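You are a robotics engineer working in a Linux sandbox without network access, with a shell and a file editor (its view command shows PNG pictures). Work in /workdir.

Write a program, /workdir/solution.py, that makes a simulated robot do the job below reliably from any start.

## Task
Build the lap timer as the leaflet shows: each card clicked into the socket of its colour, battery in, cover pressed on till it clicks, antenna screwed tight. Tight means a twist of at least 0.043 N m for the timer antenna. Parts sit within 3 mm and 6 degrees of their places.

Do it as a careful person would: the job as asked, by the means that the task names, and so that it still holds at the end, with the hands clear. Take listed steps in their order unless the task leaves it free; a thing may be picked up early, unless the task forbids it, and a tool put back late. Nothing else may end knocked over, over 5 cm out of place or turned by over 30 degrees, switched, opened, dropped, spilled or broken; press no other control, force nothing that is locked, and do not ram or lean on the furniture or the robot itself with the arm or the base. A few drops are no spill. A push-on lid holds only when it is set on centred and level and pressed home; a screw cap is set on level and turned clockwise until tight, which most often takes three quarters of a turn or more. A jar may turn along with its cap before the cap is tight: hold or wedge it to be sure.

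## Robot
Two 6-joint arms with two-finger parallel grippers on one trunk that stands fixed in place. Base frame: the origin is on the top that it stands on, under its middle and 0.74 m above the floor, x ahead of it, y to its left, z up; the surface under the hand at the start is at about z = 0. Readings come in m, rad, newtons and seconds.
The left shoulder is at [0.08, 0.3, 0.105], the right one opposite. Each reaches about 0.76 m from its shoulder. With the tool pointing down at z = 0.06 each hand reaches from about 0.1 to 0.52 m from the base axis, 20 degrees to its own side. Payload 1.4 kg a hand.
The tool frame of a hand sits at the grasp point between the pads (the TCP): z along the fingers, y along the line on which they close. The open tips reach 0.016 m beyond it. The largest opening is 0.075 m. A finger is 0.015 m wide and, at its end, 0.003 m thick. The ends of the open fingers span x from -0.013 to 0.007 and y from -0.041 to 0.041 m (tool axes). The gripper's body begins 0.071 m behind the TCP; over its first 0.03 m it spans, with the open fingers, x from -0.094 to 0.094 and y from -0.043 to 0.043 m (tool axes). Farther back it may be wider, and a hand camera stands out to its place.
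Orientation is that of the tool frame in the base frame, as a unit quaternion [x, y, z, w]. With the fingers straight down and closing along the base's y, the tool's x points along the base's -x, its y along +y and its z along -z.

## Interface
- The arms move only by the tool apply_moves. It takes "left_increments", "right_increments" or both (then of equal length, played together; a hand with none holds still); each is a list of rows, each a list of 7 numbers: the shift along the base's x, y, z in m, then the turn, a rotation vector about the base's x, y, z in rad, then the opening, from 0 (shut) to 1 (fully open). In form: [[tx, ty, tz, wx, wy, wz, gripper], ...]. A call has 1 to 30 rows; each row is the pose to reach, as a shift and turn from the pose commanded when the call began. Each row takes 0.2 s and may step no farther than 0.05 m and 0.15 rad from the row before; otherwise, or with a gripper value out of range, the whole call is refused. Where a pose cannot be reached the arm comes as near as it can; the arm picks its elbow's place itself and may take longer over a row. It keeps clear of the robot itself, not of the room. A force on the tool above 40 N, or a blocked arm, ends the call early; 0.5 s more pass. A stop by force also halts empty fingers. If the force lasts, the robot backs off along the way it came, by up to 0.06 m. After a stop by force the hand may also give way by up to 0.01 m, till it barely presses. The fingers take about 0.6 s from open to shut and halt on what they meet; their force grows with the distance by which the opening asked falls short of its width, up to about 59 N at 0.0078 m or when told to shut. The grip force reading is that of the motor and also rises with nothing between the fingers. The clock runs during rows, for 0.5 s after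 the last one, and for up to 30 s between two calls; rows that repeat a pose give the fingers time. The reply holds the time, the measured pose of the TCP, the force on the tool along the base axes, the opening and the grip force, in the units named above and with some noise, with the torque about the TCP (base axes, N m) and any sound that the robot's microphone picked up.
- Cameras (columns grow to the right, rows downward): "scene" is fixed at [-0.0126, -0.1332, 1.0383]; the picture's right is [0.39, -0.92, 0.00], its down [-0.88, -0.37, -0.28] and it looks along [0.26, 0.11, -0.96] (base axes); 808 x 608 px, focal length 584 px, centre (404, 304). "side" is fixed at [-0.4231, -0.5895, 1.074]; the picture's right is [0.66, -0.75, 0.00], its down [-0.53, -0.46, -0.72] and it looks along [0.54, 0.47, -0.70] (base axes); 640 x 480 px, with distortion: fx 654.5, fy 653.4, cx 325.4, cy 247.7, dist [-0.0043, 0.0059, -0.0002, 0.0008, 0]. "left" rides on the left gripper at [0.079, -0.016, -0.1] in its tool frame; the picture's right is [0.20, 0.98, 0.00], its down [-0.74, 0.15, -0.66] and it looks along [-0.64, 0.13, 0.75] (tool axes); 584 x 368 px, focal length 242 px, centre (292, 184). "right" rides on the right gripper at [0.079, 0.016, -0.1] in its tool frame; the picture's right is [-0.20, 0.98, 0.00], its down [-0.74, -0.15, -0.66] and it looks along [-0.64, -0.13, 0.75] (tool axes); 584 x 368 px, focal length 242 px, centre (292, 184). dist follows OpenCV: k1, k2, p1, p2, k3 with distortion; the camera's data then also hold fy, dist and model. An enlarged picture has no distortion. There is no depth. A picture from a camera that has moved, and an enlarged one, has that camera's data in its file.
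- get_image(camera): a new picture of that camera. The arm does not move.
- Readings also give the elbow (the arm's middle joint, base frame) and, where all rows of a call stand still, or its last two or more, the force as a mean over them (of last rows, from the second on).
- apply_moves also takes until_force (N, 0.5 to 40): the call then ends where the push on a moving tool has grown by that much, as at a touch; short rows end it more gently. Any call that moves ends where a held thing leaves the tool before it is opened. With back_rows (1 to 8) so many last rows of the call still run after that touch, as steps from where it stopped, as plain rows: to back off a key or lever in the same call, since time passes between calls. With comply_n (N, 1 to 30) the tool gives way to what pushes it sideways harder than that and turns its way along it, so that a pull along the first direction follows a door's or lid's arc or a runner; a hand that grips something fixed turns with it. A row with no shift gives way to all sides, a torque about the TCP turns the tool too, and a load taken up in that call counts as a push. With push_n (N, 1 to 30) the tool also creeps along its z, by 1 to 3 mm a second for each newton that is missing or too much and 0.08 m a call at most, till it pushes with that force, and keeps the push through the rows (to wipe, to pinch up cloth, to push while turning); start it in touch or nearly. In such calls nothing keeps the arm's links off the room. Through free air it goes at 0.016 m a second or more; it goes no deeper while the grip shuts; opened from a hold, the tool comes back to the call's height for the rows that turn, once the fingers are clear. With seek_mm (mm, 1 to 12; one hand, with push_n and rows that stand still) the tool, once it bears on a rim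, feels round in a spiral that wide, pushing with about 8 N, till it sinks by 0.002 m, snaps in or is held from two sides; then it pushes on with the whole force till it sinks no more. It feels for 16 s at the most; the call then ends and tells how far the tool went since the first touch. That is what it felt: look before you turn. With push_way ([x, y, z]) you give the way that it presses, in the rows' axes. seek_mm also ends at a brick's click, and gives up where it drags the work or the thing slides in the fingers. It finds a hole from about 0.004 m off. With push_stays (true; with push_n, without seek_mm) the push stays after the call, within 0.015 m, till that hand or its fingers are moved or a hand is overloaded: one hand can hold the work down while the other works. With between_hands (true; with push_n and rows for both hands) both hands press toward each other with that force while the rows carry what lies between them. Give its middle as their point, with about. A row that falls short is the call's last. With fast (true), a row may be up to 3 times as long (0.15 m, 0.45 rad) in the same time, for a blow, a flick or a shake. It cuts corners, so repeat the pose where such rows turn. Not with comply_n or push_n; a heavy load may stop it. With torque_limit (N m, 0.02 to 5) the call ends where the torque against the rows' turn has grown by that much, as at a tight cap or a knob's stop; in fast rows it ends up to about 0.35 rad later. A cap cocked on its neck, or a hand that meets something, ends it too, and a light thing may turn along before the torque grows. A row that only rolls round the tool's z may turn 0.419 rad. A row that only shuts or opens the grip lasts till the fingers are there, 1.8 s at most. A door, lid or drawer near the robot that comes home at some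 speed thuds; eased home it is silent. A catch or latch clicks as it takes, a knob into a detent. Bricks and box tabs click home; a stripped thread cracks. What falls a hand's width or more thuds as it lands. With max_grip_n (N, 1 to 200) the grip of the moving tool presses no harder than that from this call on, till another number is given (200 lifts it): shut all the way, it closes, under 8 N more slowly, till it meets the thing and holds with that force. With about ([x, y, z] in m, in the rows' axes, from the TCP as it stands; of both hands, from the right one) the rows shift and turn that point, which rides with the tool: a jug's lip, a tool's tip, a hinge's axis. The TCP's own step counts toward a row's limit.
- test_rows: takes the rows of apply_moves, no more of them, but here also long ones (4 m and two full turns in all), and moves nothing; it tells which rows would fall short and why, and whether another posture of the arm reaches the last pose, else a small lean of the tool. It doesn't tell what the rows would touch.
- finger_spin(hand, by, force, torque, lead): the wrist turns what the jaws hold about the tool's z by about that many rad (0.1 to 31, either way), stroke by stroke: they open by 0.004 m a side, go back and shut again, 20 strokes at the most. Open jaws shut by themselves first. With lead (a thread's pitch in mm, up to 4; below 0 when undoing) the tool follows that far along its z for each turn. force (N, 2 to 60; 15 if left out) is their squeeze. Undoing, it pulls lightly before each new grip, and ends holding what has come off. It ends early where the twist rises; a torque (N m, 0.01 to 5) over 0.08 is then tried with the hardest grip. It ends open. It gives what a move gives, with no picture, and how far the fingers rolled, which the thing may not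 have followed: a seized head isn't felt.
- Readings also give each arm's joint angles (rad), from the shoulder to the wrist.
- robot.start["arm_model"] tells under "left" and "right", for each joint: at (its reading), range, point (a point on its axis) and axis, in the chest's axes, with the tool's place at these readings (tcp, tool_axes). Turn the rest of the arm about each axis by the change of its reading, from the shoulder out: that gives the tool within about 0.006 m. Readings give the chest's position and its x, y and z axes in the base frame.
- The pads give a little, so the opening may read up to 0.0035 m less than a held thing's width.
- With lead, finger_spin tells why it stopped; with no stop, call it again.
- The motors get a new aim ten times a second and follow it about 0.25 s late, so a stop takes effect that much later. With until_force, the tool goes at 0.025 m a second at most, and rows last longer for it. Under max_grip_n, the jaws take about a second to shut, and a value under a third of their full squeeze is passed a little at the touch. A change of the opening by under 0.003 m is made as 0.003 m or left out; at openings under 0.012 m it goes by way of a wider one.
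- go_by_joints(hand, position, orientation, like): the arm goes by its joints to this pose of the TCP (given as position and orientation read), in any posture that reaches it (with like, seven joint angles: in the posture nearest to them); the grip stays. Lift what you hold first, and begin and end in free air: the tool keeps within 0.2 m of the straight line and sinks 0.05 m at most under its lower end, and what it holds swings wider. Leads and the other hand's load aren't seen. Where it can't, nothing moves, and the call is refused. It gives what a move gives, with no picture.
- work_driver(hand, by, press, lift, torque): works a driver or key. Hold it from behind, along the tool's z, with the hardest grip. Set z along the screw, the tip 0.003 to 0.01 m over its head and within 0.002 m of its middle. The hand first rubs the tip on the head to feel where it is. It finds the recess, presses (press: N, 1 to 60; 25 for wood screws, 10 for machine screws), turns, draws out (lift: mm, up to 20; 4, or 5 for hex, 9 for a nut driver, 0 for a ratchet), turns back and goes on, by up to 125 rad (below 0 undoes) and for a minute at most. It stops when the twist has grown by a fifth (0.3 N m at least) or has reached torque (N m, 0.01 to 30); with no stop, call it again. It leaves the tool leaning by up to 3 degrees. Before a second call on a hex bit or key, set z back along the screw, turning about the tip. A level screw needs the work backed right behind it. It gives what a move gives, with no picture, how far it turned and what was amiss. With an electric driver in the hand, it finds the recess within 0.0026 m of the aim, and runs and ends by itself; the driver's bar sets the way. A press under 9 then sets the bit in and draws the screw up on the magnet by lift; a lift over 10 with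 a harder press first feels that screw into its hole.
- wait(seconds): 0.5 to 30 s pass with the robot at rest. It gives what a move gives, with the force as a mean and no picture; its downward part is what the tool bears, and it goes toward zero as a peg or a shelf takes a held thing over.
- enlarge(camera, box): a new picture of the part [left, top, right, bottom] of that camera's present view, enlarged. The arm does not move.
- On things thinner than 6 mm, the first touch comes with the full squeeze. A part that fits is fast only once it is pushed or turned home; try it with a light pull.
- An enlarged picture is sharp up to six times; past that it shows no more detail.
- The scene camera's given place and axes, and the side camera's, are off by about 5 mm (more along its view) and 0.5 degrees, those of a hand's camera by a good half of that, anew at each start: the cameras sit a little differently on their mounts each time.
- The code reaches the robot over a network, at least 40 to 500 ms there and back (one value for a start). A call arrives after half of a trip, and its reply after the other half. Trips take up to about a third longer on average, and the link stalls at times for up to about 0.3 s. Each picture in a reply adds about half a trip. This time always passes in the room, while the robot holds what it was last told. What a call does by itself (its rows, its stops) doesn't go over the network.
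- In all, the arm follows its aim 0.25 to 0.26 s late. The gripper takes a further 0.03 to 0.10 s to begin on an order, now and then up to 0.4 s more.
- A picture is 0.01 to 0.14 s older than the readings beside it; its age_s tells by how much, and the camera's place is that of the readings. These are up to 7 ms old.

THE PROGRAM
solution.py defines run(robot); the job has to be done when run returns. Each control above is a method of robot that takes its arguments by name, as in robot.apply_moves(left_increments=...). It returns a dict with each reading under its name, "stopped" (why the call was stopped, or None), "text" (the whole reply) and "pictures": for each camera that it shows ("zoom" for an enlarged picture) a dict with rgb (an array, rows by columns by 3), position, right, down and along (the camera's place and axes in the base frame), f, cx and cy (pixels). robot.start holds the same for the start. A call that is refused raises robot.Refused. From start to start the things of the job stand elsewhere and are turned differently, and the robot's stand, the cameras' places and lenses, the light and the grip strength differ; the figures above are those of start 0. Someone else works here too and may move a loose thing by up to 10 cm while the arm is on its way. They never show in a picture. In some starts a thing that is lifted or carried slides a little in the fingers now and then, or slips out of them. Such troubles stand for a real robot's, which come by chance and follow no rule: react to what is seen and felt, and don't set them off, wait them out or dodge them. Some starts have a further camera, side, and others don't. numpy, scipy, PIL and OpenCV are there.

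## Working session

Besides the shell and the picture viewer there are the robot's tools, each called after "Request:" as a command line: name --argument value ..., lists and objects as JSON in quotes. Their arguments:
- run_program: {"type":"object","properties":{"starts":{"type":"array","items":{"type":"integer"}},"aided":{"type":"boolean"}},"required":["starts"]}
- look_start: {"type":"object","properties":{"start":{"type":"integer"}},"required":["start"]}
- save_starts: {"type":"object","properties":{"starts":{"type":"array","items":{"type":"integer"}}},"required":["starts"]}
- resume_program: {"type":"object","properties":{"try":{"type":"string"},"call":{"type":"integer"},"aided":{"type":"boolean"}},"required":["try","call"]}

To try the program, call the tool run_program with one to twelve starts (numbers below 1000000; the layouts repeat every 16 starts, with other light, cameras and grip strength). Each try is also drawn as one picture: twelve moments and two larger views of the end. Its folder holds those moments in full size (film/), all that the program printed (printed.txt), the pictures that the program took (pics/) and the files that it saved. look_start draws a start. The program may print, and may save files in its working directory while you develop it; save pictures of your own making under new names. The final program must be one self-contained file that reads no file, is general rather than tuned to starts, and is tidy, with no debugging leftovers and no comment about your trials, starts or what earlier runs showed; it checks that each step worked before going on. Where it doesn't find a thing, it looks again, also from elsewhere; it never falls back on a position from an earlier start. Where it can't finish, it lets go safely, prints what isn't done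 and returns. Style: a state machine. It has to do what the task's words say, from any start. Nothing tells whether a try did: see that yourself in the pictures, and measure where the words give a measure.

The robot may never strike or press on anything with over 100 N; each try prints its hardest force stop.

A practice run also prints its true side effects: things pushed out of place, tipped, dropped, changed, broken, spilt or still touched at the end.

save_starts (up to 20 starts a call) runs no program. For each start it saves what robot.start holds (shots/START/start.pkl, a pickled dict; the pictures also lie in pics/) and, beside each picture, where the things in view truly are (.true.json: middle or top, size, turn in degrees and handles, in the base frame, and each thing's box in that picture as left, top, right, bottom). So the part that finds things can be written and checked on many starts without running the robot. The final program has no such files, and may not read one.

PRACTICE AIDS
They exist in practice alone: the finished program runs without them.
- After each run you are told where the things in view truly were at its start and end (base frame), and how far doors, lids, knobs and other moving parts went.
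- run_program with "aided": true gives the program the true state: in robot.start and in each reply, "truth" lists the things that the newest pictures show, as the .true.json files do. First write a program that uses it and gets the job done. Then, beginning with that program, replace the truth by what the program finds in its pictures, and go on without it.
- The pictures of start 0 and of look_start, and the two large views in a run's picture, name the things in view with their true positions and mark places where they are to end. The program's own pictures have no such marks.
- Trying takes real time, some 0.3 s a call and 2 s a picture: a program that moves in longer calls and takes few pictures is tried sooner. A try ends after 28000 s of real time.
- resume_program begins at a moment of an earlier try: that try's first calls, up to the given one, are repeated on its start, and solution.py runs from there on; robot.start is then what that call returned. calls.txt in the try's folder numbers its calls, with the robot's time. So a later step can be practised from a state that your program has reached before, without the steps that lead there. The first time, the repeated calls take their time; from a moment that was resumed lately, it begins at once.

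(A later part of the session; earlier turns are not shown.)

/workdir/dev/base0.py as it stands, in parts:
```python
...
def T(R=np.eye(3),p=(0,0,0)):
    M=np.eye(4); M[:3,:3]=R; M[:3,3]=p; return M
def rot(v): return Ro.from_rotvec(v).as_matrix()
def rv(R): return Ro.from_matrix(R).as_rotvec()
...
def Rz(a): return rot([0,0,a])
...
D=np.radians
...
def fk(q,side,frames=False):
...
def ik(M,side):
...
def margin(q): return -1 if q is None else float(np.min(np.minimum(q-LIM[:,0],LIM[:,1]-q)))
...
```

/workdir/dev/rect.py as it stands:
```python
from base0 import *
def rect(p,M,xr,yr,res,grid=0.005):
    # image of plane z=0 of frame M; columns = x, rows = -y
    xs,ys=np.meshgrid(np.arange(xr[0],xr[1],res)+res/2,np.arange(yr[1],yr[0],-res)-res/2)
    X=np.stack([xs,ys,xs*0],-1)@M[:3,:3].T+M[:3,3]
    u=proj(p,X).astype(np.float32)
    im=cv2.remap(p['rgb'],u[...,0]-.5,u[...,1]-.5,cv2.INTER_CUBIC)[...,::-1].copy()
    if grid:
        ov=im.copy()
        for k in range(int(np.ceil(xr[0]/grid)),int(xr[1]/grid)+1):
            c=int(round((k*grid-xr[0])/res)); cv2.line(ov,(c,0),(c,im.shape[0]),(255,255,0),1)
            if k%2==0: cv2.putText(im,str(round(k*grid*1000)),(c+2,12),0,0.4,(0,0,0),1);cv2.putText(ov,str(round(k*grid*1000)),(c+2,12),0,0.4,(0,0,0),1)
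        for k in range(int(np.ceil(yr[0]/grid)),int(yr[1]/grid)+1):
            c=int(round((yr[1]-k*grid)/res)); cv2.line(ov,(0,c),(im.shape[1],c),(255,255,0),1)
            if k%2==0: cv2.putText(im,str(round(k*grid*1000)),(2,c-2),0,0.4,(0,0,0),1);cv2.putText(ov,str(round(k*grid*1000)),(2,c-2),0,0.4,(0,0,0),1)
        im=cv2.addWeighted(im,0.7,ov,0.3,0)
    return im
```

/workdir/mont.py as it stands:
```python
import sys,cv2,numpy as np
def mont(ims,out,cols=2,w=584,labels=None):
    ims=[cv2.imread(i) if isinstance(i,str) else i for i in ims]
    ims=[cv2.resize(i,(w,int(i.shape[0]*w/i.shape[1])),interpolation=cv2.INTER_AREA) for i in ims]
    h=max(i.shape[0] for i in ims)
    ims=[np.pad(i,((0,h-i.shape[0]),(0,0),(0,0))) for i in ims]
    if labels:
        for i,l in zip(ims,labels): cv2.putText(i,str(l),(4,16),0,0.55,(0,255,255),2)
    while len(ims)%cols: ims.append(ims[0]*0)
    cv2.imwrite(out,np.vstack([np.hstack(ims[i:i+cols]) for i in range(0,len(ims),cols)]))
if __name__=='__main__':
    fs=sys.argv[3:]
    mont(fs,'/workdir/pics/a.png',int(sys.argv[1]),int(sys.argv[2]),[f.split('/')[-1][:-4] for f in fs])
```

View /workdir/pics/a.png

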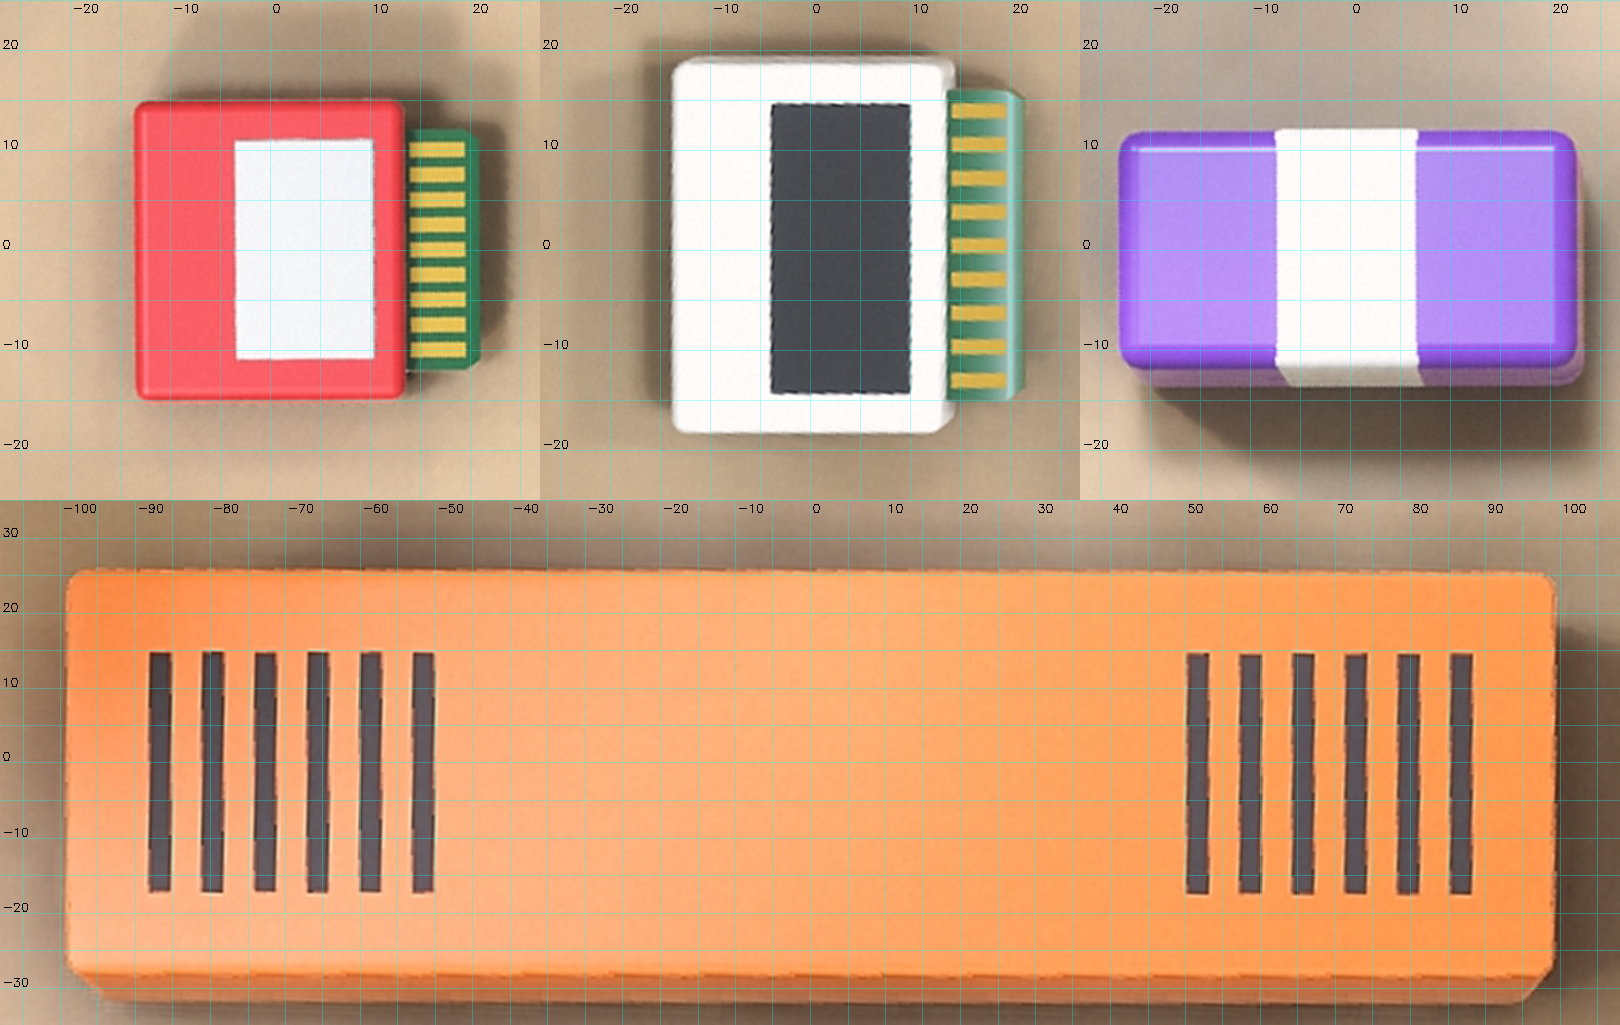

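Request:
save_starts --starts '[16,17,18,19,20,21,22,23,24,25,26,27,28,29,30,31,32,33,34,35]'

```text
shots/16: start.pkl, pics/000_scene.true.json, pics/000_right.true.json, pics/000_left.true.json, pics/000_side.true.json
shots/17: start.pkl, pics/000_scene.true.json, pics/000_right.true.json, pics/000_left.true.json, pics/000_side.true.json
shots/18: start.pkl, pics/000_scene.true.json, pics/000_right.true.json, pics/000_left.true.json, pics/000_side.true.json
shots/19: start.pkl, pics/000_scene.true.json, pics/000_right.true.json, pics/000_left.true.json, pics/000_side.true.json
shots/20: start.pkl, pics/000_scene.true.json, pics/000_right.true.json, pics/000_left.true.json, pics/000_side.true.json
shots/21: start.pkl, pics/000_scene.true.json, pics/000_right.true.json, pics/000_left.true.json, pics/000_side.true.json
shots/22: start.pkl, pics/000_scene.true.json, pics/000_right.true.json, pics/000_left.true.json, pics/000_side.true.json
shots/23: start.pkl, pics/000_scene.true.json, pics/000_right.true.json, pics/000_left.true.json, pics/000_side.true.json
shots/24: start.pkl, pics/000_scene.true.json, pics/000_right.true.json, pics/000_left.true.json, pics/000_side.true.json
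shots/25: start.pkl, pics/000_scene.true.json, pics/000_right.true.json, pics/000_left.true.json, pics/000_side.true.json
shots/26: start.pkl, pics/000_scene.true.json, pics/000_right.true.json, pics/000_left.true.json, pics/000_side.true.json
shots/27: start.pkl, pics/000_scene.true.json, pics/000_right.true.json, pics/000_left.true.json, pics/000_side.true.json
shots/28: start.pkl, pics/000_scene.true.json, pics/000_right.true.json, pics/000_left.true.json, pics/000_side.true.json
shots/29: start.pkl, pics/000_scene.true.json, pics/000_right.true.json, pics/000_left.true.json, pics/000_side.true.json
shots/30: start.pkl, pics/000_scene.true.json, pics/000_right.true.json, pics/000_left.true.json, pics/000_side.true.json
shots/31: start.pkl, pics/000_scene.true.json, pics/000_right.true.json, pics/000_left.true.json, pics/000_side.true.json
shots/32: start.pkl, pics/000_scene.true.json, pics/000_right.true.json, pics/000_left.true.json, pics/000_side.true.json
shots/33: start.pkl, pics/000_scene.true.json, pics/000_right.true.json, pics/000_left.true.json, pics/000_side.true.json
shots/34: start.pkl, pics/000_scene.true.json, pics/000_right.true.json, pics/000_left.true.json, pics/000_side.true.json
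shots/35: start.pkl, pics/000_scene.true.json, pics/000_right.true.json, pics/000_left.true.json, pics/000_side.true.json
```

Request:
save_starts --starts '[36,37,38,39,40,41,42,43,44,45,46,47,48,49,50,51,52,53,54,55]'

```text
shots/36: start.pkl, pics/000_scene.true.json, pics/000_right.true.json, pics/000_left.true.json, pics/000_side.true.json
shots/37: start.pkl, pics/000_scene.true.json, pics/000_right.true.json, pics/000_left.true.json, pics/000_side.true.json
shots/38: start.pkl, pics/000_scene.true.json, pics/000_right.true.json, pics/000_left.true.json, pics/000_side.true.json
shots/39: start.pkl, pics/000_scene.true.json, pics/000_right.true.json, pics/000_left.true.json, pics/000_side.true.json
shots/40: start.pkl, pics/000_scene.true.json, pics/000_right.true.json, pics/000_left.true.json, pics/000_side.true.json
shots/41: start.pkl, pics/000_scene.true.json, pics/000_right.true.json, pics/000_left.true.json, pics/000_side.true.json
shots/42: start.pkl, pics/000_scene.true.json, pics/000_right.true.json, pics/000_left.true.json, pics/000_side.true.json
shots/43: start.pkl, pics/000_scene.true.json, pics/000_right.true.json, pics/000_left.true.json, pics/000_side.true.json
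shots/44: start.pkl, pics/000_scene.true.json, pics/000_right.true.json, pics/000_left.true.json, pics/000_side.true.json
shots/45: start.pkl, pics/000_scene.true.json, pics/000_right.true.json, pics/000_left.true.json, pics/000_side.true.json
shots/46: start.pkl, pics/000_scene.true.json, pics/000_right.true.json, pics/000_left.true.json, pics/000_side.true.json
shots/47: start.pkl, pics/000_scene.true.json, pics/000_right.true.json, pics/000_left.true.json, pics/000_side.true.json
shots/48: start.pkl, pics/000_scene.true.json, pics/000_right.true.json, pics/000_left.true.json, pics/000_side.true.json
shots/49: start.pkl, pics/000_scene.true.json, pics/000_right.true.json, pics/000_left.true.json, pics/000_side.true.json
shots/50: start.pkl, pics/000_scene.true.json, pics/000_right.true.json, pics/000_left.true.json, pics/000_side.true.json
shots/51: start.pkl, pics/000_scene.true.json, pics/000_right.true.json, pics/000_left.true.json, pics/000_side.true.json
shots/52: start.pkl, pics/000_scene.true.json, pics/000_right.true.json, pics/000_left.true.json, pics/000_side.true.json
shots/53: start.pkl, pics/000_scene.true.json, pics/000_right.true.json, pics/000_left.true.json, pics/000_side.true.json
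shots/54: start.pkl, pics/000_scene.true.json, pics/000_right.true.json, pics/000_left.true.json, pics/000_side.true.json
shots/55: start.pkl, pics/000_scene.true.json, pics/000_right.true.json, pics/000_left.true.json, pics/000_side.true.json
```

```bash
cd /workdir/dev; python3 - <<'EOF'
from rect import *
import json
rows=[]
for i in range(56):
    d=pickle.load(open(f'../shots/{i}/start.pkl','rb')); p=d['pictures']['scene']
    im=rect(p,T(p=(0,0,0)),(0.1,0.42),(-0.22,0.3),0.004,0)[...,::-1].reshape(-1,3).astype(float)
    w=np.median(im,0)
    tr=json.load(open(f'../shots/{i}/pics/000_scene.true.json'))['things']
    strip=[]
    for n in ['red rec','yellow rec','green rec','blue rec','white con','timer bat','timer cov','card hol']:
        t=[t for t in tr if t['name'].startswith(n) and 'box' in t]
        if not t: strip.append(np.zeros((40,40,3),np.uint8)); continue
        b=t[0]['box']; c=p['rgb'][max(0,b[1]-3):b[3]+3,max(0,b[0]-3):b[2]+3]
        strip.append(cv2.resize(np.clip(c*np.array([170,135,95])/w,0,255).astype(np.uint8),(40,40)))
    rows.append(np.hstack(strip))
    if i%4==0 or i==15: print(i,w,(w/w[1]).round(2),'side' in d['pictures'],d['left_position'],d['left_width'],[t['centre'] for t in tr if 'blue rec' in t['name']])
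cv2.imwrite('../pics/a.png',np.hstack([np.vstack(rows[k*14:k*14+14]) for k in range(4)])[...,::-1])
EOF
```

```text
0 [173. 138. 107.] [1.25 1.   0.78] True [0.3958, 0.2957, 0.1152] 0.075 [[0.416, 0.297, 0.006]]
4 [164. 135. 101.] [1.21 1.   0.75] True [0.3953, 0.2963, 0.1173] 0.075 [[0.114, -0.147, 0.006]]
8 [146. 116.  92.] [1.26 1.   0.79] True [0.3971, 0.2957, 0.1158] 0.0749 [[0.442, 0.205, 0.006]]
12 [169. 141. 105.] [1.2  1.   0.74] True [0.3966, 0.2955, 0.1154] 0.0751 [[0.401, -0.001, 0.006]]
15 [131. 145. 130.] [0.9 1.  0.9] True [0.3955, 0.2958, 0.1157] 0.075 [[0.353, 0.442, 0.006]]
16 [176. 149. 120.] [1.18 1.   0.81] True [0.3961, 0.2956, 0.115] 0.0749 [[0.416, 0.297, 0.006]]
20 [187. 158. 122.] [1.18 1.   0.77] True [0.395, 0.2961, 0.117] 0.075 [[0.114, -0.147, 0.006]]
24 [179. 146. 106.] [1.23 1.   0.73] True [0.3969, 0.2957, 0.1158] 0.0751 [[0.442, 0.205, 0.006]]
28 [183. 149. 108.] [1.23 1.   0.72] True [0.3962, 0.2956, 0.1152] 0.075 [[0.401, -0.001, 0.006]]
32 [189. 154. 117.] [1.23 1.   0.76] True [0.396, 0.2955, 0.115] 0.075 [[0.416, 0.297, 0.006]]
36 [146. 119.  91.] [1.23 1.   0.76] True [0.3952, 0.2961, 0.1172] 0.075 [[0.114, -0.147, 0.006]]
40 [172. 138. 107.] [1.25 1.   0.78] True [0.3966, 0.296, 0.1156] 0.0751 [[0.442, 0.205, 0.006]]
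44 [155. 134. 109.] [1.16 1.   0.81] True [0.3963, 0.2957, 0.1153] 0.075 [[0.401, -0.001, 0.006]]
48 [166. 137. 104.] [1.21 1.   0.76] True [0.3958, 0.2957, 0.1152] 0.075 [[0.416, 0.297, 0.006]]
52 [163. 133. 101.] [1.23 1.   0.76] True [0.3951, 0.2961, 0.1172] 0.075 [[0.114, -0.147, 0.006]]
```

View /workdir/pics/a.png

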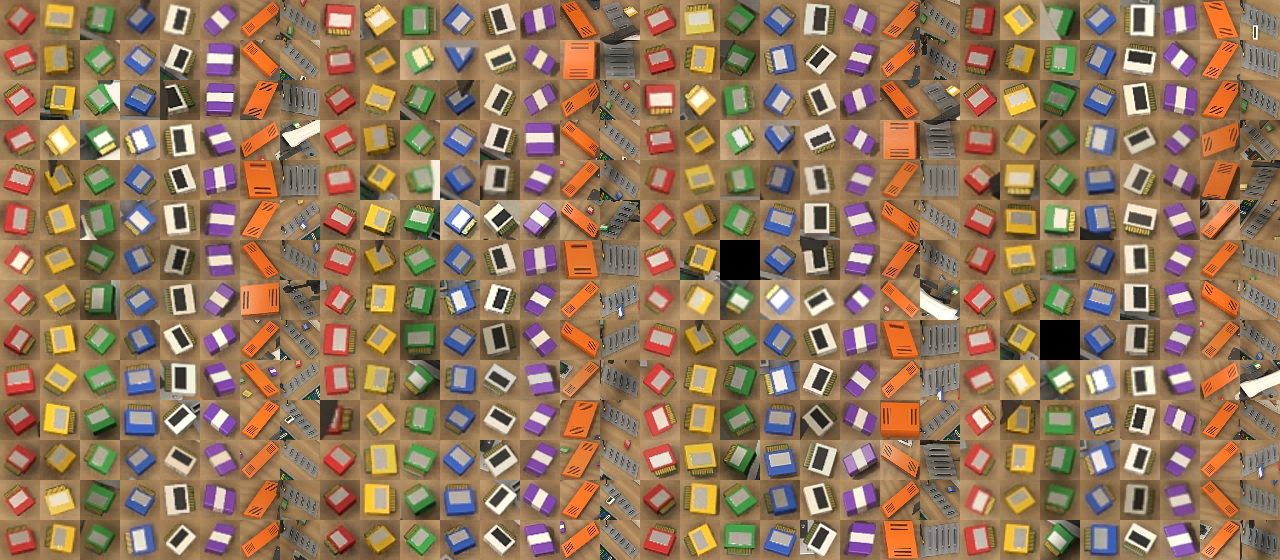

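```bash
cd /workdir/dev; cat > vis0.py <<'EOF'
from base0 import *
from scipy.spatial import ConvexHull
MM=1e-3
BENCH=np.array([170.,140.,105.])
def inv(M): return T(M[:3,:3].T,-M[:3,:3].T@M[:3,3])
def carry(M,pts): return np.asarray(pts)@M[:3,:3].T+M[:3,3]
def ramp(x,lo,hi): return np.clip((x-lo)/(hi-lo),0,1)
HUES={'red':(-3,22,.2),'orange':(45,24,.22),'yellow':(80,17,.27),'gold':(75,22,.27),'green':(145,30,.15),'board':(150,45,.08),'blue':(-128,30,.15),'purple':(-58,30,.15)}
def likeness(rgb,paint):
    r,g,b=np.moveaxis(rgb+8,-1,0)
    u,v=(r-g)/(r+g),(g-b)/(g+b)
    c=np.hypot(u,v); light=rgb.mean(-1)/BENCH.mean()
    if paint in HUES:
        hue,wide,least=HUES[paint]
        off=np.abs((np.degrees(np.arctan2(v,u))-hue+180)%360-180)
        return ramp(off,wide+8,wide-4)*ramp(c,least-.04,least+.06)
    if paint=='black': return ramp(light,.8,.55)*ramp(c,.2,.12)
    if paint=='white': return ramp(light,.75,1.1)*ramp(c,.16,.11)
    if paint=='grey': return ramp(light,.4,.6)*ramp(c,.13,.08)
    raise KeyError(paint)
class Solid:
    def __init__(s,corners,paint,radius=0.,edges=True):
        s.corners=np.asarray(corners,float); s.paint=paint; s.radius=radius
        hull=ConvexHull(s.corners)
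        _,first,face=np.unique(hull.equations.round(5),axis=0,return_index=True,return_inverse=True)
        s.planes=hull.equations[first]; s.edges=[]
        for i,(tri,near) in enumerate(zip(hull.simplices,hull.neighbors)):
            for k,j in enumerate(near):
                if edges and j>i and face[i]!=face[j]:
                    a,b=s.corners[np.delete(tri,k)]
                    s.edges.append((a,b,s.planes[face[i],:3],s.planes[face[j],:3]))
def box(x,y,z,paint,radius=0.,edges=True):
    span=[(lo+radius,hi-radius) for lo,hi in (x,y,z)]
    return Solid([[i*MM,j*MM,k*MM] for i in span[0] for j in span[1] for k in span[2]],paint,radius*MM,edges)
def drum(x,r,z,paint,radius=0.,n=16,edges=True):
    a=np.arange(n)*2*np.pi/n
    return Solid([[(x+(r-radius)*np.cos(t))*MM,(r-radius)*np.sin(t)*MM,k*MM] for t in a for k in (z[0]+radius,z[1]-radius)],paint,radius*MM,edges)
class Model:
    def __init__(s,solids,spacing=1.5*MM):
        s.solids=solids; s.paints=np.array([o.paint for o in solids]+['']); rows=[]
        for k,o in enumerate(solids):
            for a,b,n0,n1 in o.edges:
                length=np.linalg.norm(b-a)
                if length<1.5*MM: continue
                n=int(np.clip(length/spacing,1,24))
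                rows+=[[*(a+(b-a)*(i+1)/(n+1)),*((b-a)/length),*n0,*n1,o.radius,k] for i in range(n)]
        rows=np.array(rows).reshape(-1,14)
        s.pts,s.dirs,s.n0,s.n1=rows[:,:3],rows[:,3:6],rows[:,6:9],rows[:,9:12]; s.radius=rows[:,12]; s.owner=rows[:,13].astype(int)
    def cast(s,eye,pts,grow=0.):
        ray=pts-eye; best=np.full(len(pts),np.inf); who=np.full(len(pts),-1)
        for k,o in enumerate(s.solids):
            slope=ray@o.planes[:,:3].T; gap=0.75*o.radius+grow-o.planes[:,3]-o.planes[:,:3]@eye
            t=gap/np.where(np.abs(slope)<1e-12,1e-12,slope)
            near=np.where(slope<0,t,-np.inf).max(1); far=np.where(slope>=0,t,np.inf).min(1)
            hit=(near<far)&(near>0)&(near<best)
            best[hit]=near[hit]; who[hit]=k
        return who,best
    def outline(s,eye):
        ray=s.pts-eye
        i=np.nonzero(np.sum(ray*s.n0,1)*np.sum(ray*s.n1,1)<0)[0]
        out=np.cross(s.dirs[i],ray[i]); out/=np.linalg.norm(out,axis=1)[:,None]
        out*=np.sign(np.sum(out*(s.n0[i]+s.n1[i]),1))[:,None]
        pts=s.pts[i]+out*s.radius[i,None]
        inner,_=s.cast(eye,pts-out*(0.5*MM+.25*s.radius[i,None])); outer,_=s.cast(eye,pts+out*0.6*MM)
        ok=(inner==s.owner[i])&(s.paints[inner]!=s.paints[outer])
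        return pts[ok],s.dirs[i][ok],out[ok],s.paints[inner][ok],s.paints[outer][ok],i[ok]
class View:
    def __init__(s,pic,gains):
        s.raw=pic['rgb']
        s.rgb=cv2.GaussianBlur((pic['rgb']*gains).astype(np.float32),(0,0),0.8)
        s.f=pic['f']; s.centre=np.array([pic['cx'],pic['cy']]); s.size=np.array(s.rgb.shape[1::-1])
        R=Ro.from_matrix(np.array([pic['right'],pic['down'],pic['along']]).T).as_matrix()
        s.pose=T(R,pic['position'])
    def pixel(s,X): return s.centre+s.f*X[...,:2]/np.maximum(X[...,2:],1e-3)
    def inside(s,u,edge=2): return np.all((u>edge)&(u<s.size-edge),-1)
    def colours(s,u):
        u=(u-.5).astype(np.float32)
        return cv2.remap(s.rgb,u[...,0],u[...,1],cv2.INTER_LINEAR,borderMode=cv2.BORDER_REPLICATE)
def edges_seen(view,model,M,reach,screens=()):
    """M: model in camera. Returns camera points, image normals, measured offsets (px), weights"""
    pts,dirs,out,inner,outer,idx=model.outline(inv(M)[:3,3])
    X=carry(M,pts); u=view.pixel(X)
    ok=view.inside(u,4)&(X[:,2]>0.02)
    for other,N,grow in screens:
        B=inv(N); ok&=other.cast(B[:3,3],carry(B,X),grow)[1]>1+ (0.0)
    X,u,inner,outer,idx=X[ok],u[ok],inner[ok],outer[ok],idx[ok]
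    if len(X)<6: return None
    t=view.pixel(X+1e-4*dirs[ok]@M[:3,:3].T)-u; t/=np.linalg.norm(t,axis=1)[:,None]+1e-12
    n=t@[[0,1],[-1,0]]
    n*=np.sign(np.sum(n*(view.pixel(X+1e-4*out[ok]@M[:3,:3].T)-u),1))[:,None]
    far=int(np.clip(reach*view.f/np.median(X[:,2]),3,60)); s=np.arange(-far-3,far+4)
    line=u[:,None]+n[:,None]*s[None,:,None]
    col=sum(view.colours(line+k*t[:,None]) for k in (-1.5,0,1.5))/3
    step=np.linalg.norm(col[:,2:]-col[:,:-2],axis=-1)[:,1:-1]
    before,after=col[:,:-6]*.5+col[:,1:-5]*.5,col[:,6:]*.5+col[:,5:-1]*.5
    gate=np.zeros(before.shape[:2])
    for p in set(inner):
        k=inner==p; a=likeness(before[k],p); b=likeness(after[k],p)
        gate[k]=a*(1-.85*b)
    for p in set(outer)-{''}:
        k=outer==p; gate[k]*=.4+.6*likeness(after[k],p)
    mid=step[:,1:-1]; peak=(mid>=step[:,:-2])&(mid>step[:,2:])
    power=np.minimum(mid/(12+.12*before.mean(-1)),1)*gate*peak*view.inside(line[:,3:-3],2)
    j=np.argmax(power*np.exp(-.5*(s[3:-3]/far)**2)*(1+mid/200),1); i=np.arange(len(j))
    a,b,c=step[i,j],step[i,j+1],step[i,j+2]
    off=s[3:-3][j]+np.clip(.5*(a-c)/np.minimum(a-2*b+c,-1e-6),-.5,.5)
    return X,n,off,power[i,j],idx,u
def jac(view,M,X,n):
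    g=np.c_[n,-np.sum(n*X[:,:2],1)/X[:,2]]*view.f/X[:,2:]
    g=g@M[:3,:3]; return np.c_[g,np.cross(carry(inv(M),X),g)],g
def twist(d): return T(rot(d[3:]),d[:3])
def fit(view,model,M,reach=(4,3,2,1.2,.8,.8),sigma=(10,10,10,.2,.2,.2),screens=(),prior=None):
    prior=M if prior is None else prior
    W=1/(np.array(sigma)*[MM,MM,MM,1,1,1])
    for r in reach:
        e=edges_seen(view,model,M,r*MM,screens)
        if e is None: return M,0.,0
        X,n,off,w,_,u=e
        J,_=jac(view,M,X,n); px=view.f/np.median(X[:,2])*MM
        E=inv(prior)@M; e0=np.r_[E[:3,3],rv(E[:3,:3])]
        d=np.zeros(6); tol=max(.7,.2*px)
        for c in np.geomspace(max(tol,r*px*.7),tol,6):
            k=w/(1+((off-J@d)/c)**2)**2/(c*c*4)
            d=np.linalg.solve(J.T@(J*k[:,None])+np.diag(W**2),J.T@(k*off)-W**2*e0)
        M=M@twist(d)
    good=(w>.15)&(np.abs(off-J@d)<max(1.2,.35*px))
    return M,good.mean(),good.sum()
def draw(view,model,M,im=None,screens=(),reach=1):
    im=view.raw[...,::-1].copy() if im is None else im
    e=edges_seen(view,model,M,reach*MM,screens)
    if e is None: return im
    X,n,off,w,_,u=e
    for a,o,k in zip(u,off,w):
        cv2.circle(im,tuple(((a-.5)*16).astype(int)),12,(255,255,0) if k>.15 and abs(o)<1.2 else (255,0,255),-1,cv2.LINE_AA,4)
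    return im
def balance(pic):
    c=pic['rgb'][::3,::3].reshape(-1,3).astype(float)+1
    u,v=(c[:,0]-c[:,1])/(c[:,0]+c[:,1]),(c[:,1]-c[:,2])/(c[:,1]+c[:,2])
    k=(np.abs(u-.08)<.07)&(np.abs(v-.14)<.08)&(c[:,1]>70)
    return BENCH/np.median(c[k],0)
EOF
cat > t1.py <<'EOF'
from vis0 import *
from mont import mont
d=pickle.load(open('../runs/006_start7/data.pkl','rb'))
spec=[[(-130,130),(-38,38),(0,4),'grey',0.3],
 [(-93,105),(-27,27),(4,16),'black',1.],
 [(-123,-93),(-16,16),(4,7),'black',.5],[(105,119),(-16,16),(4,7),'black',.5]]
spec+=[[(-69+26*k-5.2,-69+26*k+5.2),(-w,w),(12,20),c,.5] for k,(c,w) in enumerate([('red',15.2),('yellow',15.2),('green',15.2),('blue',15.2),('white',18.7)])]
def build(spec):
    S=[box(*s) for s in spec]
    # tray is hollow: board is shown on top of a low core, walls stand around it
    return S
EOF
sed -i 's#^from mont#import sys; sys.path.append("/workdir")\nfrom mont#' t1.py
python3 - <<'EOF'
from t1 import *
ims=[]
for i,e in enumerate(d):
    if e['tag']=='handzoom':
        p=e['pic']; ang=np.degrees(np.arccos(abs((p['position']-[0.251,0.28,0.01])[2])/np.linalg.norm(p['position']-[0.251,0.28,0.01])))
        print(i,round(ang),end='; ')
EOF
```

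```text
11 34; 13 31; 15 30; 17 36; 19 23; 21 37; 23 32; 25 30; 27 24; 29 21; 31 27; 33 30; 35 29; 37 37; 39 21; 41 28; 43 31; 45 28; 47 25; 49 35; 51 34; 53 26; 55 24; 57 19; 59 36; 61 37; 63 32; 65 14; 67 27; 69 25; 71 31; 73 44; 75 21; 77 33; 79 27; 81 25; 83 32; 85 35; 87 47; 89 27; 
```

```bash
cd /workdir/dev; cat >> vis0.py <<'EOF'
def grid(half,res):
    nx,ny=(int(round(h/res)) for h in half)
    xs,ys=np.meshgrid(np.arange(-nx,nx+1)*res,np.arange(-ny,ny+1)*res)
    return np.stack([xs,ys,0*xs],-1)
def search(view,cam,model,centre,half,attitudes,res,keep=1):
    """cam: camera pose in world. Model origin is slid over the level plane through centre."""
    span=max(np.linalg.norm(o.corners,axis=1).max() for o in model.solids)+8*MM
    cell=grid((span,span),res); area=grid(np.add(half,cell[-1,-1,0]),res)+centre
    X=carry(inv(cam),area); u=view.pixel(X)
    rgb=view.colours(u); seen=view.inside(u)&(X[...,2]>0.02)
    maps={p:(likeness(rgb,p)*seen).astype(np.float32) for p in set(model.paints[:-1])}
    main=model.paints[0]; scores=[]
    for R in attitudes:
        B=inv(T(R,centre)); who=model.cast(carry(B,cam[:3,3]),carry(B,cell.reshape(-1,3)+centre))[0].reshape(cell.shape[:2])
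        paint=model.paints[who]
        def share(p,mask): return cv2.matchTemplate(maps[p],(mask/max(mask.sum(),1)).astype(np.float32),cv2.TM_CCORR)
        k=2*int(np.ceil(4*MM/res))+1
        ring=(cv2.dilate((who>=0).astype(np.uint8),np.ones((k,k),np.uint8))>0)&(paint!=main)
        score=np.maximum(share(main,paint==main)-share(main,ring),0)
        for p in set(paint.ravel())-{'',main}: score=score*(.4+.6*share(p,paint==p))
        scores.append(score)
    scores=np.array(scores); best=scores.max(0); found=[]; m=cell.shape[0]//2
    for _ in range(keep):
        j,i=np.unravel_index(best.argmax(),best.shape)
        found.append((float(best[j,i]),T(attitudes[scores[:,j,i].argmax()],area[j+m,i+m])))
        cv2.circle(best,(int(i),int(j)),int(12*MM/res),0.,-1)
    return found
EOF
cat > t1.py <<'EOF'
from vis0 import *
import sys; sys.path.append("/workdir")
from mont import mont
d=pickle.load(open('../runs/006_start7/data.pkl','rb'))
spec=[[(-130,130),(-38,38),(0,4),'grey',0.3],
 [(-93,105),(-27,-23),(4,15),'black',1.],[(-93,105),(23,27),(4,15),'black',1.],[(-93,-89),(-27,27),(4,15),'black',1.],[(101,105),(-27,27),(4,15),'black',1.],
 [(-123,-93),(-16,16),(4,7),'black',.5],[(105,119),(-16,16),(4,7),'black',.5],[(-89,101),(-23,23),(4,11),'board',0,False]]
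spec+=[[(-68+26*k-5.2,-68+26*k+5.2),(-w,w),(11,20),c,.5] for k,(c,w) in enumerate([('red',15.2),('yellow',15.2),('green',15.2),('blue',15.2),('white',18.7)])]
def build(spec): return Model([box(*s) for s in spec])
if __name__=='__main__':
  m=build(spec); ims=[]; poses={}
  for i,e in enumerate(d):
    if e['tag'] not in('handzoom',) and i!=3: continue
    v=View(e['pic'],balance(e['pic'])); t=time.time()
    s,W=search(v,v.pose,m,np.array([0.251,0.285,0]),(0.04,0.04),[Rz(D(-90+a)) for a in range(-8,9,2)],2*MM)[0]
    t1=time.time()
    M,q,n=fit(v,m,inv(v.pose)@W,reach=(8,6,4,3,2,1.5,1.5),sigma=(20,20,20,.1,.1,.1))
    poses[i]=M; W2=v.pose@M
    print(i,round(s,3),round(q,2),n,W2[:3,3],np.degrees(rv(W2[:3,:3]@Rz(D(90)))).round(1),round(t1-t,2),round(time.time()-t1,2))
    if i in(3,11,73,87): ims.append(draw(v,m,M))
  mont(ims,'../pics/a.png',2,808); pickle.dump(poses,open('poses.pkl','wb'))
EOF
python3 t1.py
```

```text
3 0.431 0.7 455 [ 0.2568  0.2913 -0.0021] [ 0.8 -0.3 -0.5] 0.57 0.07
11 0.269 0.55 300 [ 0.2407  0.2848 -0.0014] [-1.   0.7  1. ] 0.57 0.07
13 0.321 0.64 361 [0.2465 0.2853 0.0019] [-1.1  0.5  1.2] 0.6 0.06
15 0.232 0.73 361 [0.2464 0.2872 0.002 ] [-0.9  0.6  1. ] 0.59 0.08
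17 0.194 0.59 315 [0.2449 0.2822 0.0009] [-2.4  0.5  0.1] 0.59 0.06
19 0.232 0.67 343 [0.2488 0.2879 0.0031] [-1.   0.8  0.9] 0.62 0.08
21 0.344 0.59 355 [0.2457 0.2853 0.0013] [-1.   0.3  0.9] 0.71 0.1
23 0.37 0.58 342 [0.247  0.2856 0.0024] [-1.2  0.3  1. ] 0.77 0.1
25 0.086 0.57 253 [ 0.2401  0.2847 -0.0001] [-0.8  0.6  0.9] 0.78 0.09
27 0.35 0.63 375 [0.2477 0.2853 0.0029] [-1.   0.7  1.2] 0.77 0.1
29 0.207 0.78 383 [0.2472 0.2872 0.0029] [-1.   0.2  0.6] 0.81 0.1
31 0.148 0.63 297 [0.2427 0.2834 0.0006] [-2.5  1.   0.5] 0.81 0.09
33 0.069 0.6 252 [ 0.2407  0.2848 -0.0004] [-1.1  0.7  0.9] 0.78 0.09
35 0.2 0.6 315 [0.2449 0.2836 0.0019] [-1.8  0.7  1.2] 0.83 0.11
37 0.16 0.54 279 [0.2435 0.2832 0.0026] [-1.   0.6  0.8] 0.81 0.1
39 0.05 0.62 230 [0.2416 0.2821 0.    ] [-2.6  1.   0.9] 0.8 0.09
41 0.171 0.6 287 [0.2431 0.2831 0.0009] [-2.1  1.1  0.6] 0.8 0.1
43 0.298 0.58 346 [0.2456 0.2842 0.0031] [-0.7 -0.1  1.3] 0.8 0.11
45 0.161 0.67 326 [0.2442 0.2842 0.0014] [-2.3  0.2  1. ] 0.81 0.1
47 0.264 0.65 341 [ 0.241   0.2845 -0.0005] [-0.9  1.5  1.1] 0.8 0.1
49 0.17 0.55 306 [0.2509 0.2879 0.0067] [-1.6 -0.6  0.9] 0.8 0.1
51 0.141 0.62 303 [0.2452 0.2832 0.0016] [-2.2  0.6  0.6] 0.8 0.1
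53 0.207 0.59 302 [0.2438 0.2836 0.0015] [-1.   1.2  1.1] 0.8 0.11
55 0.229 0.61 328 [0.2439 0.2836 0.0029] [-1.6  1.2  1.3] 0.85 0.11
57 0.043 0.55 204 [ 0.2401  0.2844 -0.0002] [-0.7  0.6  1. ] 0.82 0.09
59 0.348 0.54 321 [0.2458 0.2852 0.0018] [-1.2  0.6  1.1] 0.8 0.1
61 0.273 0.54 324 [0.2494 0.2852 0.006 ] [-0.5 -0.8  1.1] 0.8 0.1
63 0.154 0.68 329 [0.2447 0.2843 0.0021] [-1.2 -0.   0.9] 0.81 0.1
65 0.258 0.71 359 [0.2469 0.2874 0.002 ] [-0.7 -0.   1.5] 0.79 0.1
67 0.272 0.59 328 [0.2455 0.2825 0.0037] [-2.3  0.8  0.4] 0.79 0.1
69 0.209 0.7 346 [0.2499 0.2884 0.0029] [-0.5  0.2  1.3] 0.8 0.06
71 0.081 0.66 283 [0.2438 0.283  0.002 ] [-1.3  0.5  0.9] 0.56 0.05
73 0.179 0.5 286 [0.2433 0.2839 0.0008] [-1.3  0.9  0.3] 0.72 0.11
75 0.28 0.68 376 [0.2483 0.2855 0.003 ] [-0.8  0.8  1.3] 0.84 0.1
77 0.357 0.56 334 [ 0.2412  0.2865 -0.0013] [-0.9  0.8  1.2] 0.82 0.11
79 0.235 0.66 341 [ 0.2388  0.286  -0.0015] [-0.8  1.5  1.2] 0.81 0.1
81 0.188 0.58 307 [0.2439 0.2838 0.0005] [-2.3  1.   1. ] 0.8 0.1
83 0.275 0.62 334 [0.2457 0.2852 0.0043] [-1.7  1.   0.9] 0.8 0.1
85 0.124 0.67 308 [0.2457 0.2827 0.0027] [-2.2  0.5  0.7] 0.8 0.09
87 0.201 0.53 309 [0.2461 0.2843 0.0029] [-1.6  1.3  0.2] 0.8 0.1
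89 0.176 0.56 289 [0.2508 0.2897 0.0071] [-0.3  0.3  1.7] 0.79 0.1
```

View /workdir/pics/a.png

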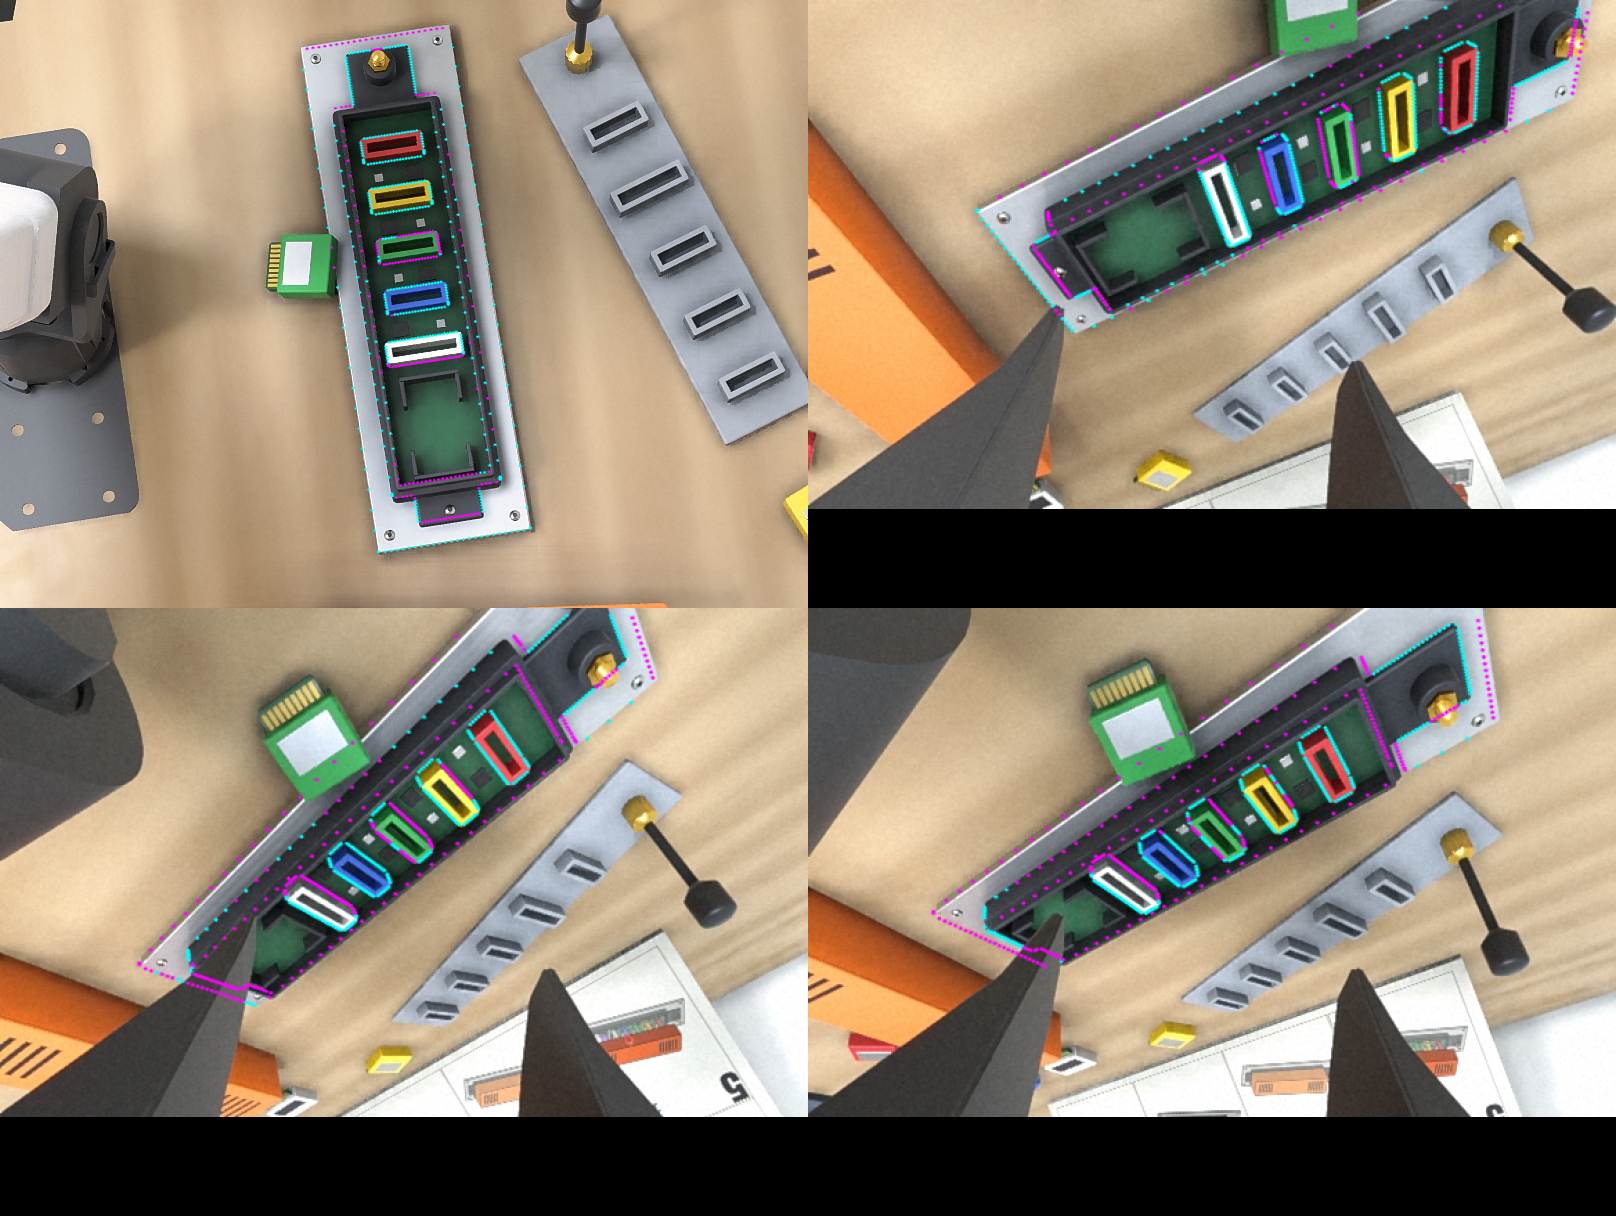

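```bash
cd /workdir/dev; cat > h1.py <<'EOF'
from vis0 import *
HULL=np.array([[0.104,0,-0.11],[0.09,0.03,-0.09],[0.09,-0.03,-0.09],[-0.094,0.045,-0.06],[-0.094,-0.045,-0.06],[0.01,0.05,-0.06],[0.01,-0.05,-0.06],[-0.044,0.04,-0.17],[-0.044,-0.04,-0.17],[-0.09,0,-0.17],[0,0,-0.17]])
def pts(P,side):
    q=ik(P,side)
    if margin(q)<0: return None,-1
    t,F=fk(q,side,True)
    w=np.array([F[3][:3,3],F[2][:3,3],(F[3][:3,3]+F[2][:3,3])/2])-[0,0,0.04]
    return np.vstack([carry(P,HULL),w]),margin(q)
def evalh(x,sgn):
    H=T(rot(x[3:]),x[:3]); c,w,n=H[:3,:3].T
    A=T(np.array([-c,w,-n]).T,x[:3]+0.004*c)
    B=T(np.array([np.cross(sgn*n,c),sgn*n,c]).T,x[:3]-0.008*c)
    ms=[];low=[];bad=0
    for P,side in ((A,'right'),(A@T(p=(0,0,-0.04)),'right'),(B,'left'),(B@T(p=(0,0,-0.05)),'left')):
        p,m=pts(P,side)
        if p is None: return -9,None
        ms.append(m)
        need=np.where(p[:,1]<-0.12,0.14,np.where(p[:,1]>0.19,0.10,0.055))
        low.append(min((p[:,2]-need).min(),(0.43+0.5*p[:,2]-p[:,0]).min()-0.02,(np.hypot(p[:,0],p[:,1])-0.1).min()))
    return min(min(ms),0.4)-10*max(0,-min(low))-1.5*x[2],(ms,low,A,B,H)
if __name__=='__main__':
  rng=np.random.default_rng(0)
  for sgn in (-1,1):
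    res=[]
    for k in range(40000):
        x=np.r_[rng.uniform([0.2,-0.05,0.06],[0.38,0.15,0.2]),Ro.random(random_state=rng).as_rotvec()]
        s,_=evalh(x,sgn)
        if s>-5: res.append((s,x))
    res.sort(key=lambda a:-a[0])
    for s,x in res[:5]:
        for k in range(1500):
            y=x+rng.normal(0,1,6)*[.005,.005,.005,.04,.04,.04]; t,_=evalh(y,sgn)
            if t>s and 0.2<y[0]<0.38: s,x=t,y
        _,(ms,low,A,B,H)=evalh(x,sgn)
        print(sgn,round(s,2),x[:3].round(3),'c',H[:3,0].round(2),'n',H[:3,2].round(2),np.round(ms,2),np.round(low,3),ik(A,'right').round(2),ik(B,'left').round(2))
EOF
python3 h1.py
```

```text
-1 0.3 [0.305 0.005 0.07 ] c [ 0.83 -0.3  -0.47] n [ 0.27 -0.52  0.81] [0.58 0.42 0.43 0.4 ] [0.001 0.034 0.003 0.019] [0.55 0.5  1.64 0.96 0.95 1.02] [ 1.04 -0.14  2.63 -0.31  2.16  1.54]
-1 0.29 [0.317 0.021 0.072] c [ 0.85 -0.25 -0.46] n [ 0.26 -0.55  0.79] [0.6  0.44 0.42 0.4 ] [0.001 0.024 0.002 0.025] [0.57 0.55 1.57 0.94 0.92 1.  ] [ 1.   -0.16  2.63 -0.3   2.18  1.48]
-1 0.29 [0.315 0.036 0.071] c [ 0.86 -0.2  -0.46] n [ 0.29 -0.54  0.79] [0.56 0.4  0.4  0.4 ] [0.    0.024 0.001 0.024] [0.6  0.6  1.48 0.98 0.91 0.97] [ 1.01 -0.2   2.65 -0.25  2.25  1.52]
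-1 0.29 [0.318 0.023 0.071] c [ 0.85 -0.25 -0.46] n [ 0.27 -0.55  0.79] [0.6  0.43 0.42 0.4 ] [0.    0.023 0.001 0.024] [0.57 0.56 1.55 0.94 0.92 1.  ] [ 0.99 -0.16  2.64 -0.3   2.19  1.48]
-1 0.28 [0.32  0.058 0.078] c [ 0.86 -0.16 -0.49] n [ 0.31 -0.59  0.75] [0.57 0.41 0.42 0.43] [0.    0.02  0.008 0.032] [0.62 0.65 1.4  0.97 0.85 1.  ] [ 0.95 -0.29  2.64 -0.12  2.22  1.46]
1 0.28 [0.278 0.078 0.081] c [ 0.7  -0.36 -0.62] n [ 0.39 -0.54  0.75] [0.57 0.4  0.4  0.45] [0.    0.03  0.012 0.013] [0.71 0.6  1.5  0.96 0.85 1.32] [ 1.22 -0.33  2.65  0.07  2.13 -1.36]
1 0.29 [0.31  0.031 0.072] c [ 0.48 -0.62 -0.62] n [ 0.33 -0.53  0.78] [0.54 0.41 0.43 0.41] [0.    0.029 0.019 0.045] [0.58 0.53 1.63 0.96 0.9  1.51] [ 0.96 -0.23  2.62 -0.15  1.61 -1.61]
1 0.29 [0.247 0.049 0.076] c [ 0.58 -0.5  -0.64] n [ 0.42 -0.49  0.76] [0.59 0.41 0.41 0.45] [0.001 0.032 0.009 0.011] [0.71 0.47 1.72 0.95 0.87 1.45] [ 1.3  -0.36  2.65  0.07  2.02 -1.27]
1 0.29 [0.289 0.024 0.071] c [ 0.53 -0.59 -0.61] n [ 0.34 -0.52  0.79] [0.59 0.43 0.42 0.4 ] [0.    0.031 0.016 0.042] [0.59 0.47 1.72 0.94 0.9  1.47] [ 1.1  -0.23  2.64 -0.15  1.77 -1.51]
1 0.29 [0.295 0.036 0.073] c [ 0.43 -0.64 -0.63] n [ 0.33 -0.54  0.77] [0.45 0.47 0.41 0.4 ] [0.002 0.032 0.023 0.046] [0.61 0.47 1.72 0.9  0.88 1.61] [ 0.97 -0.31  2.65 -0.08  1.57 -1.61]
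```

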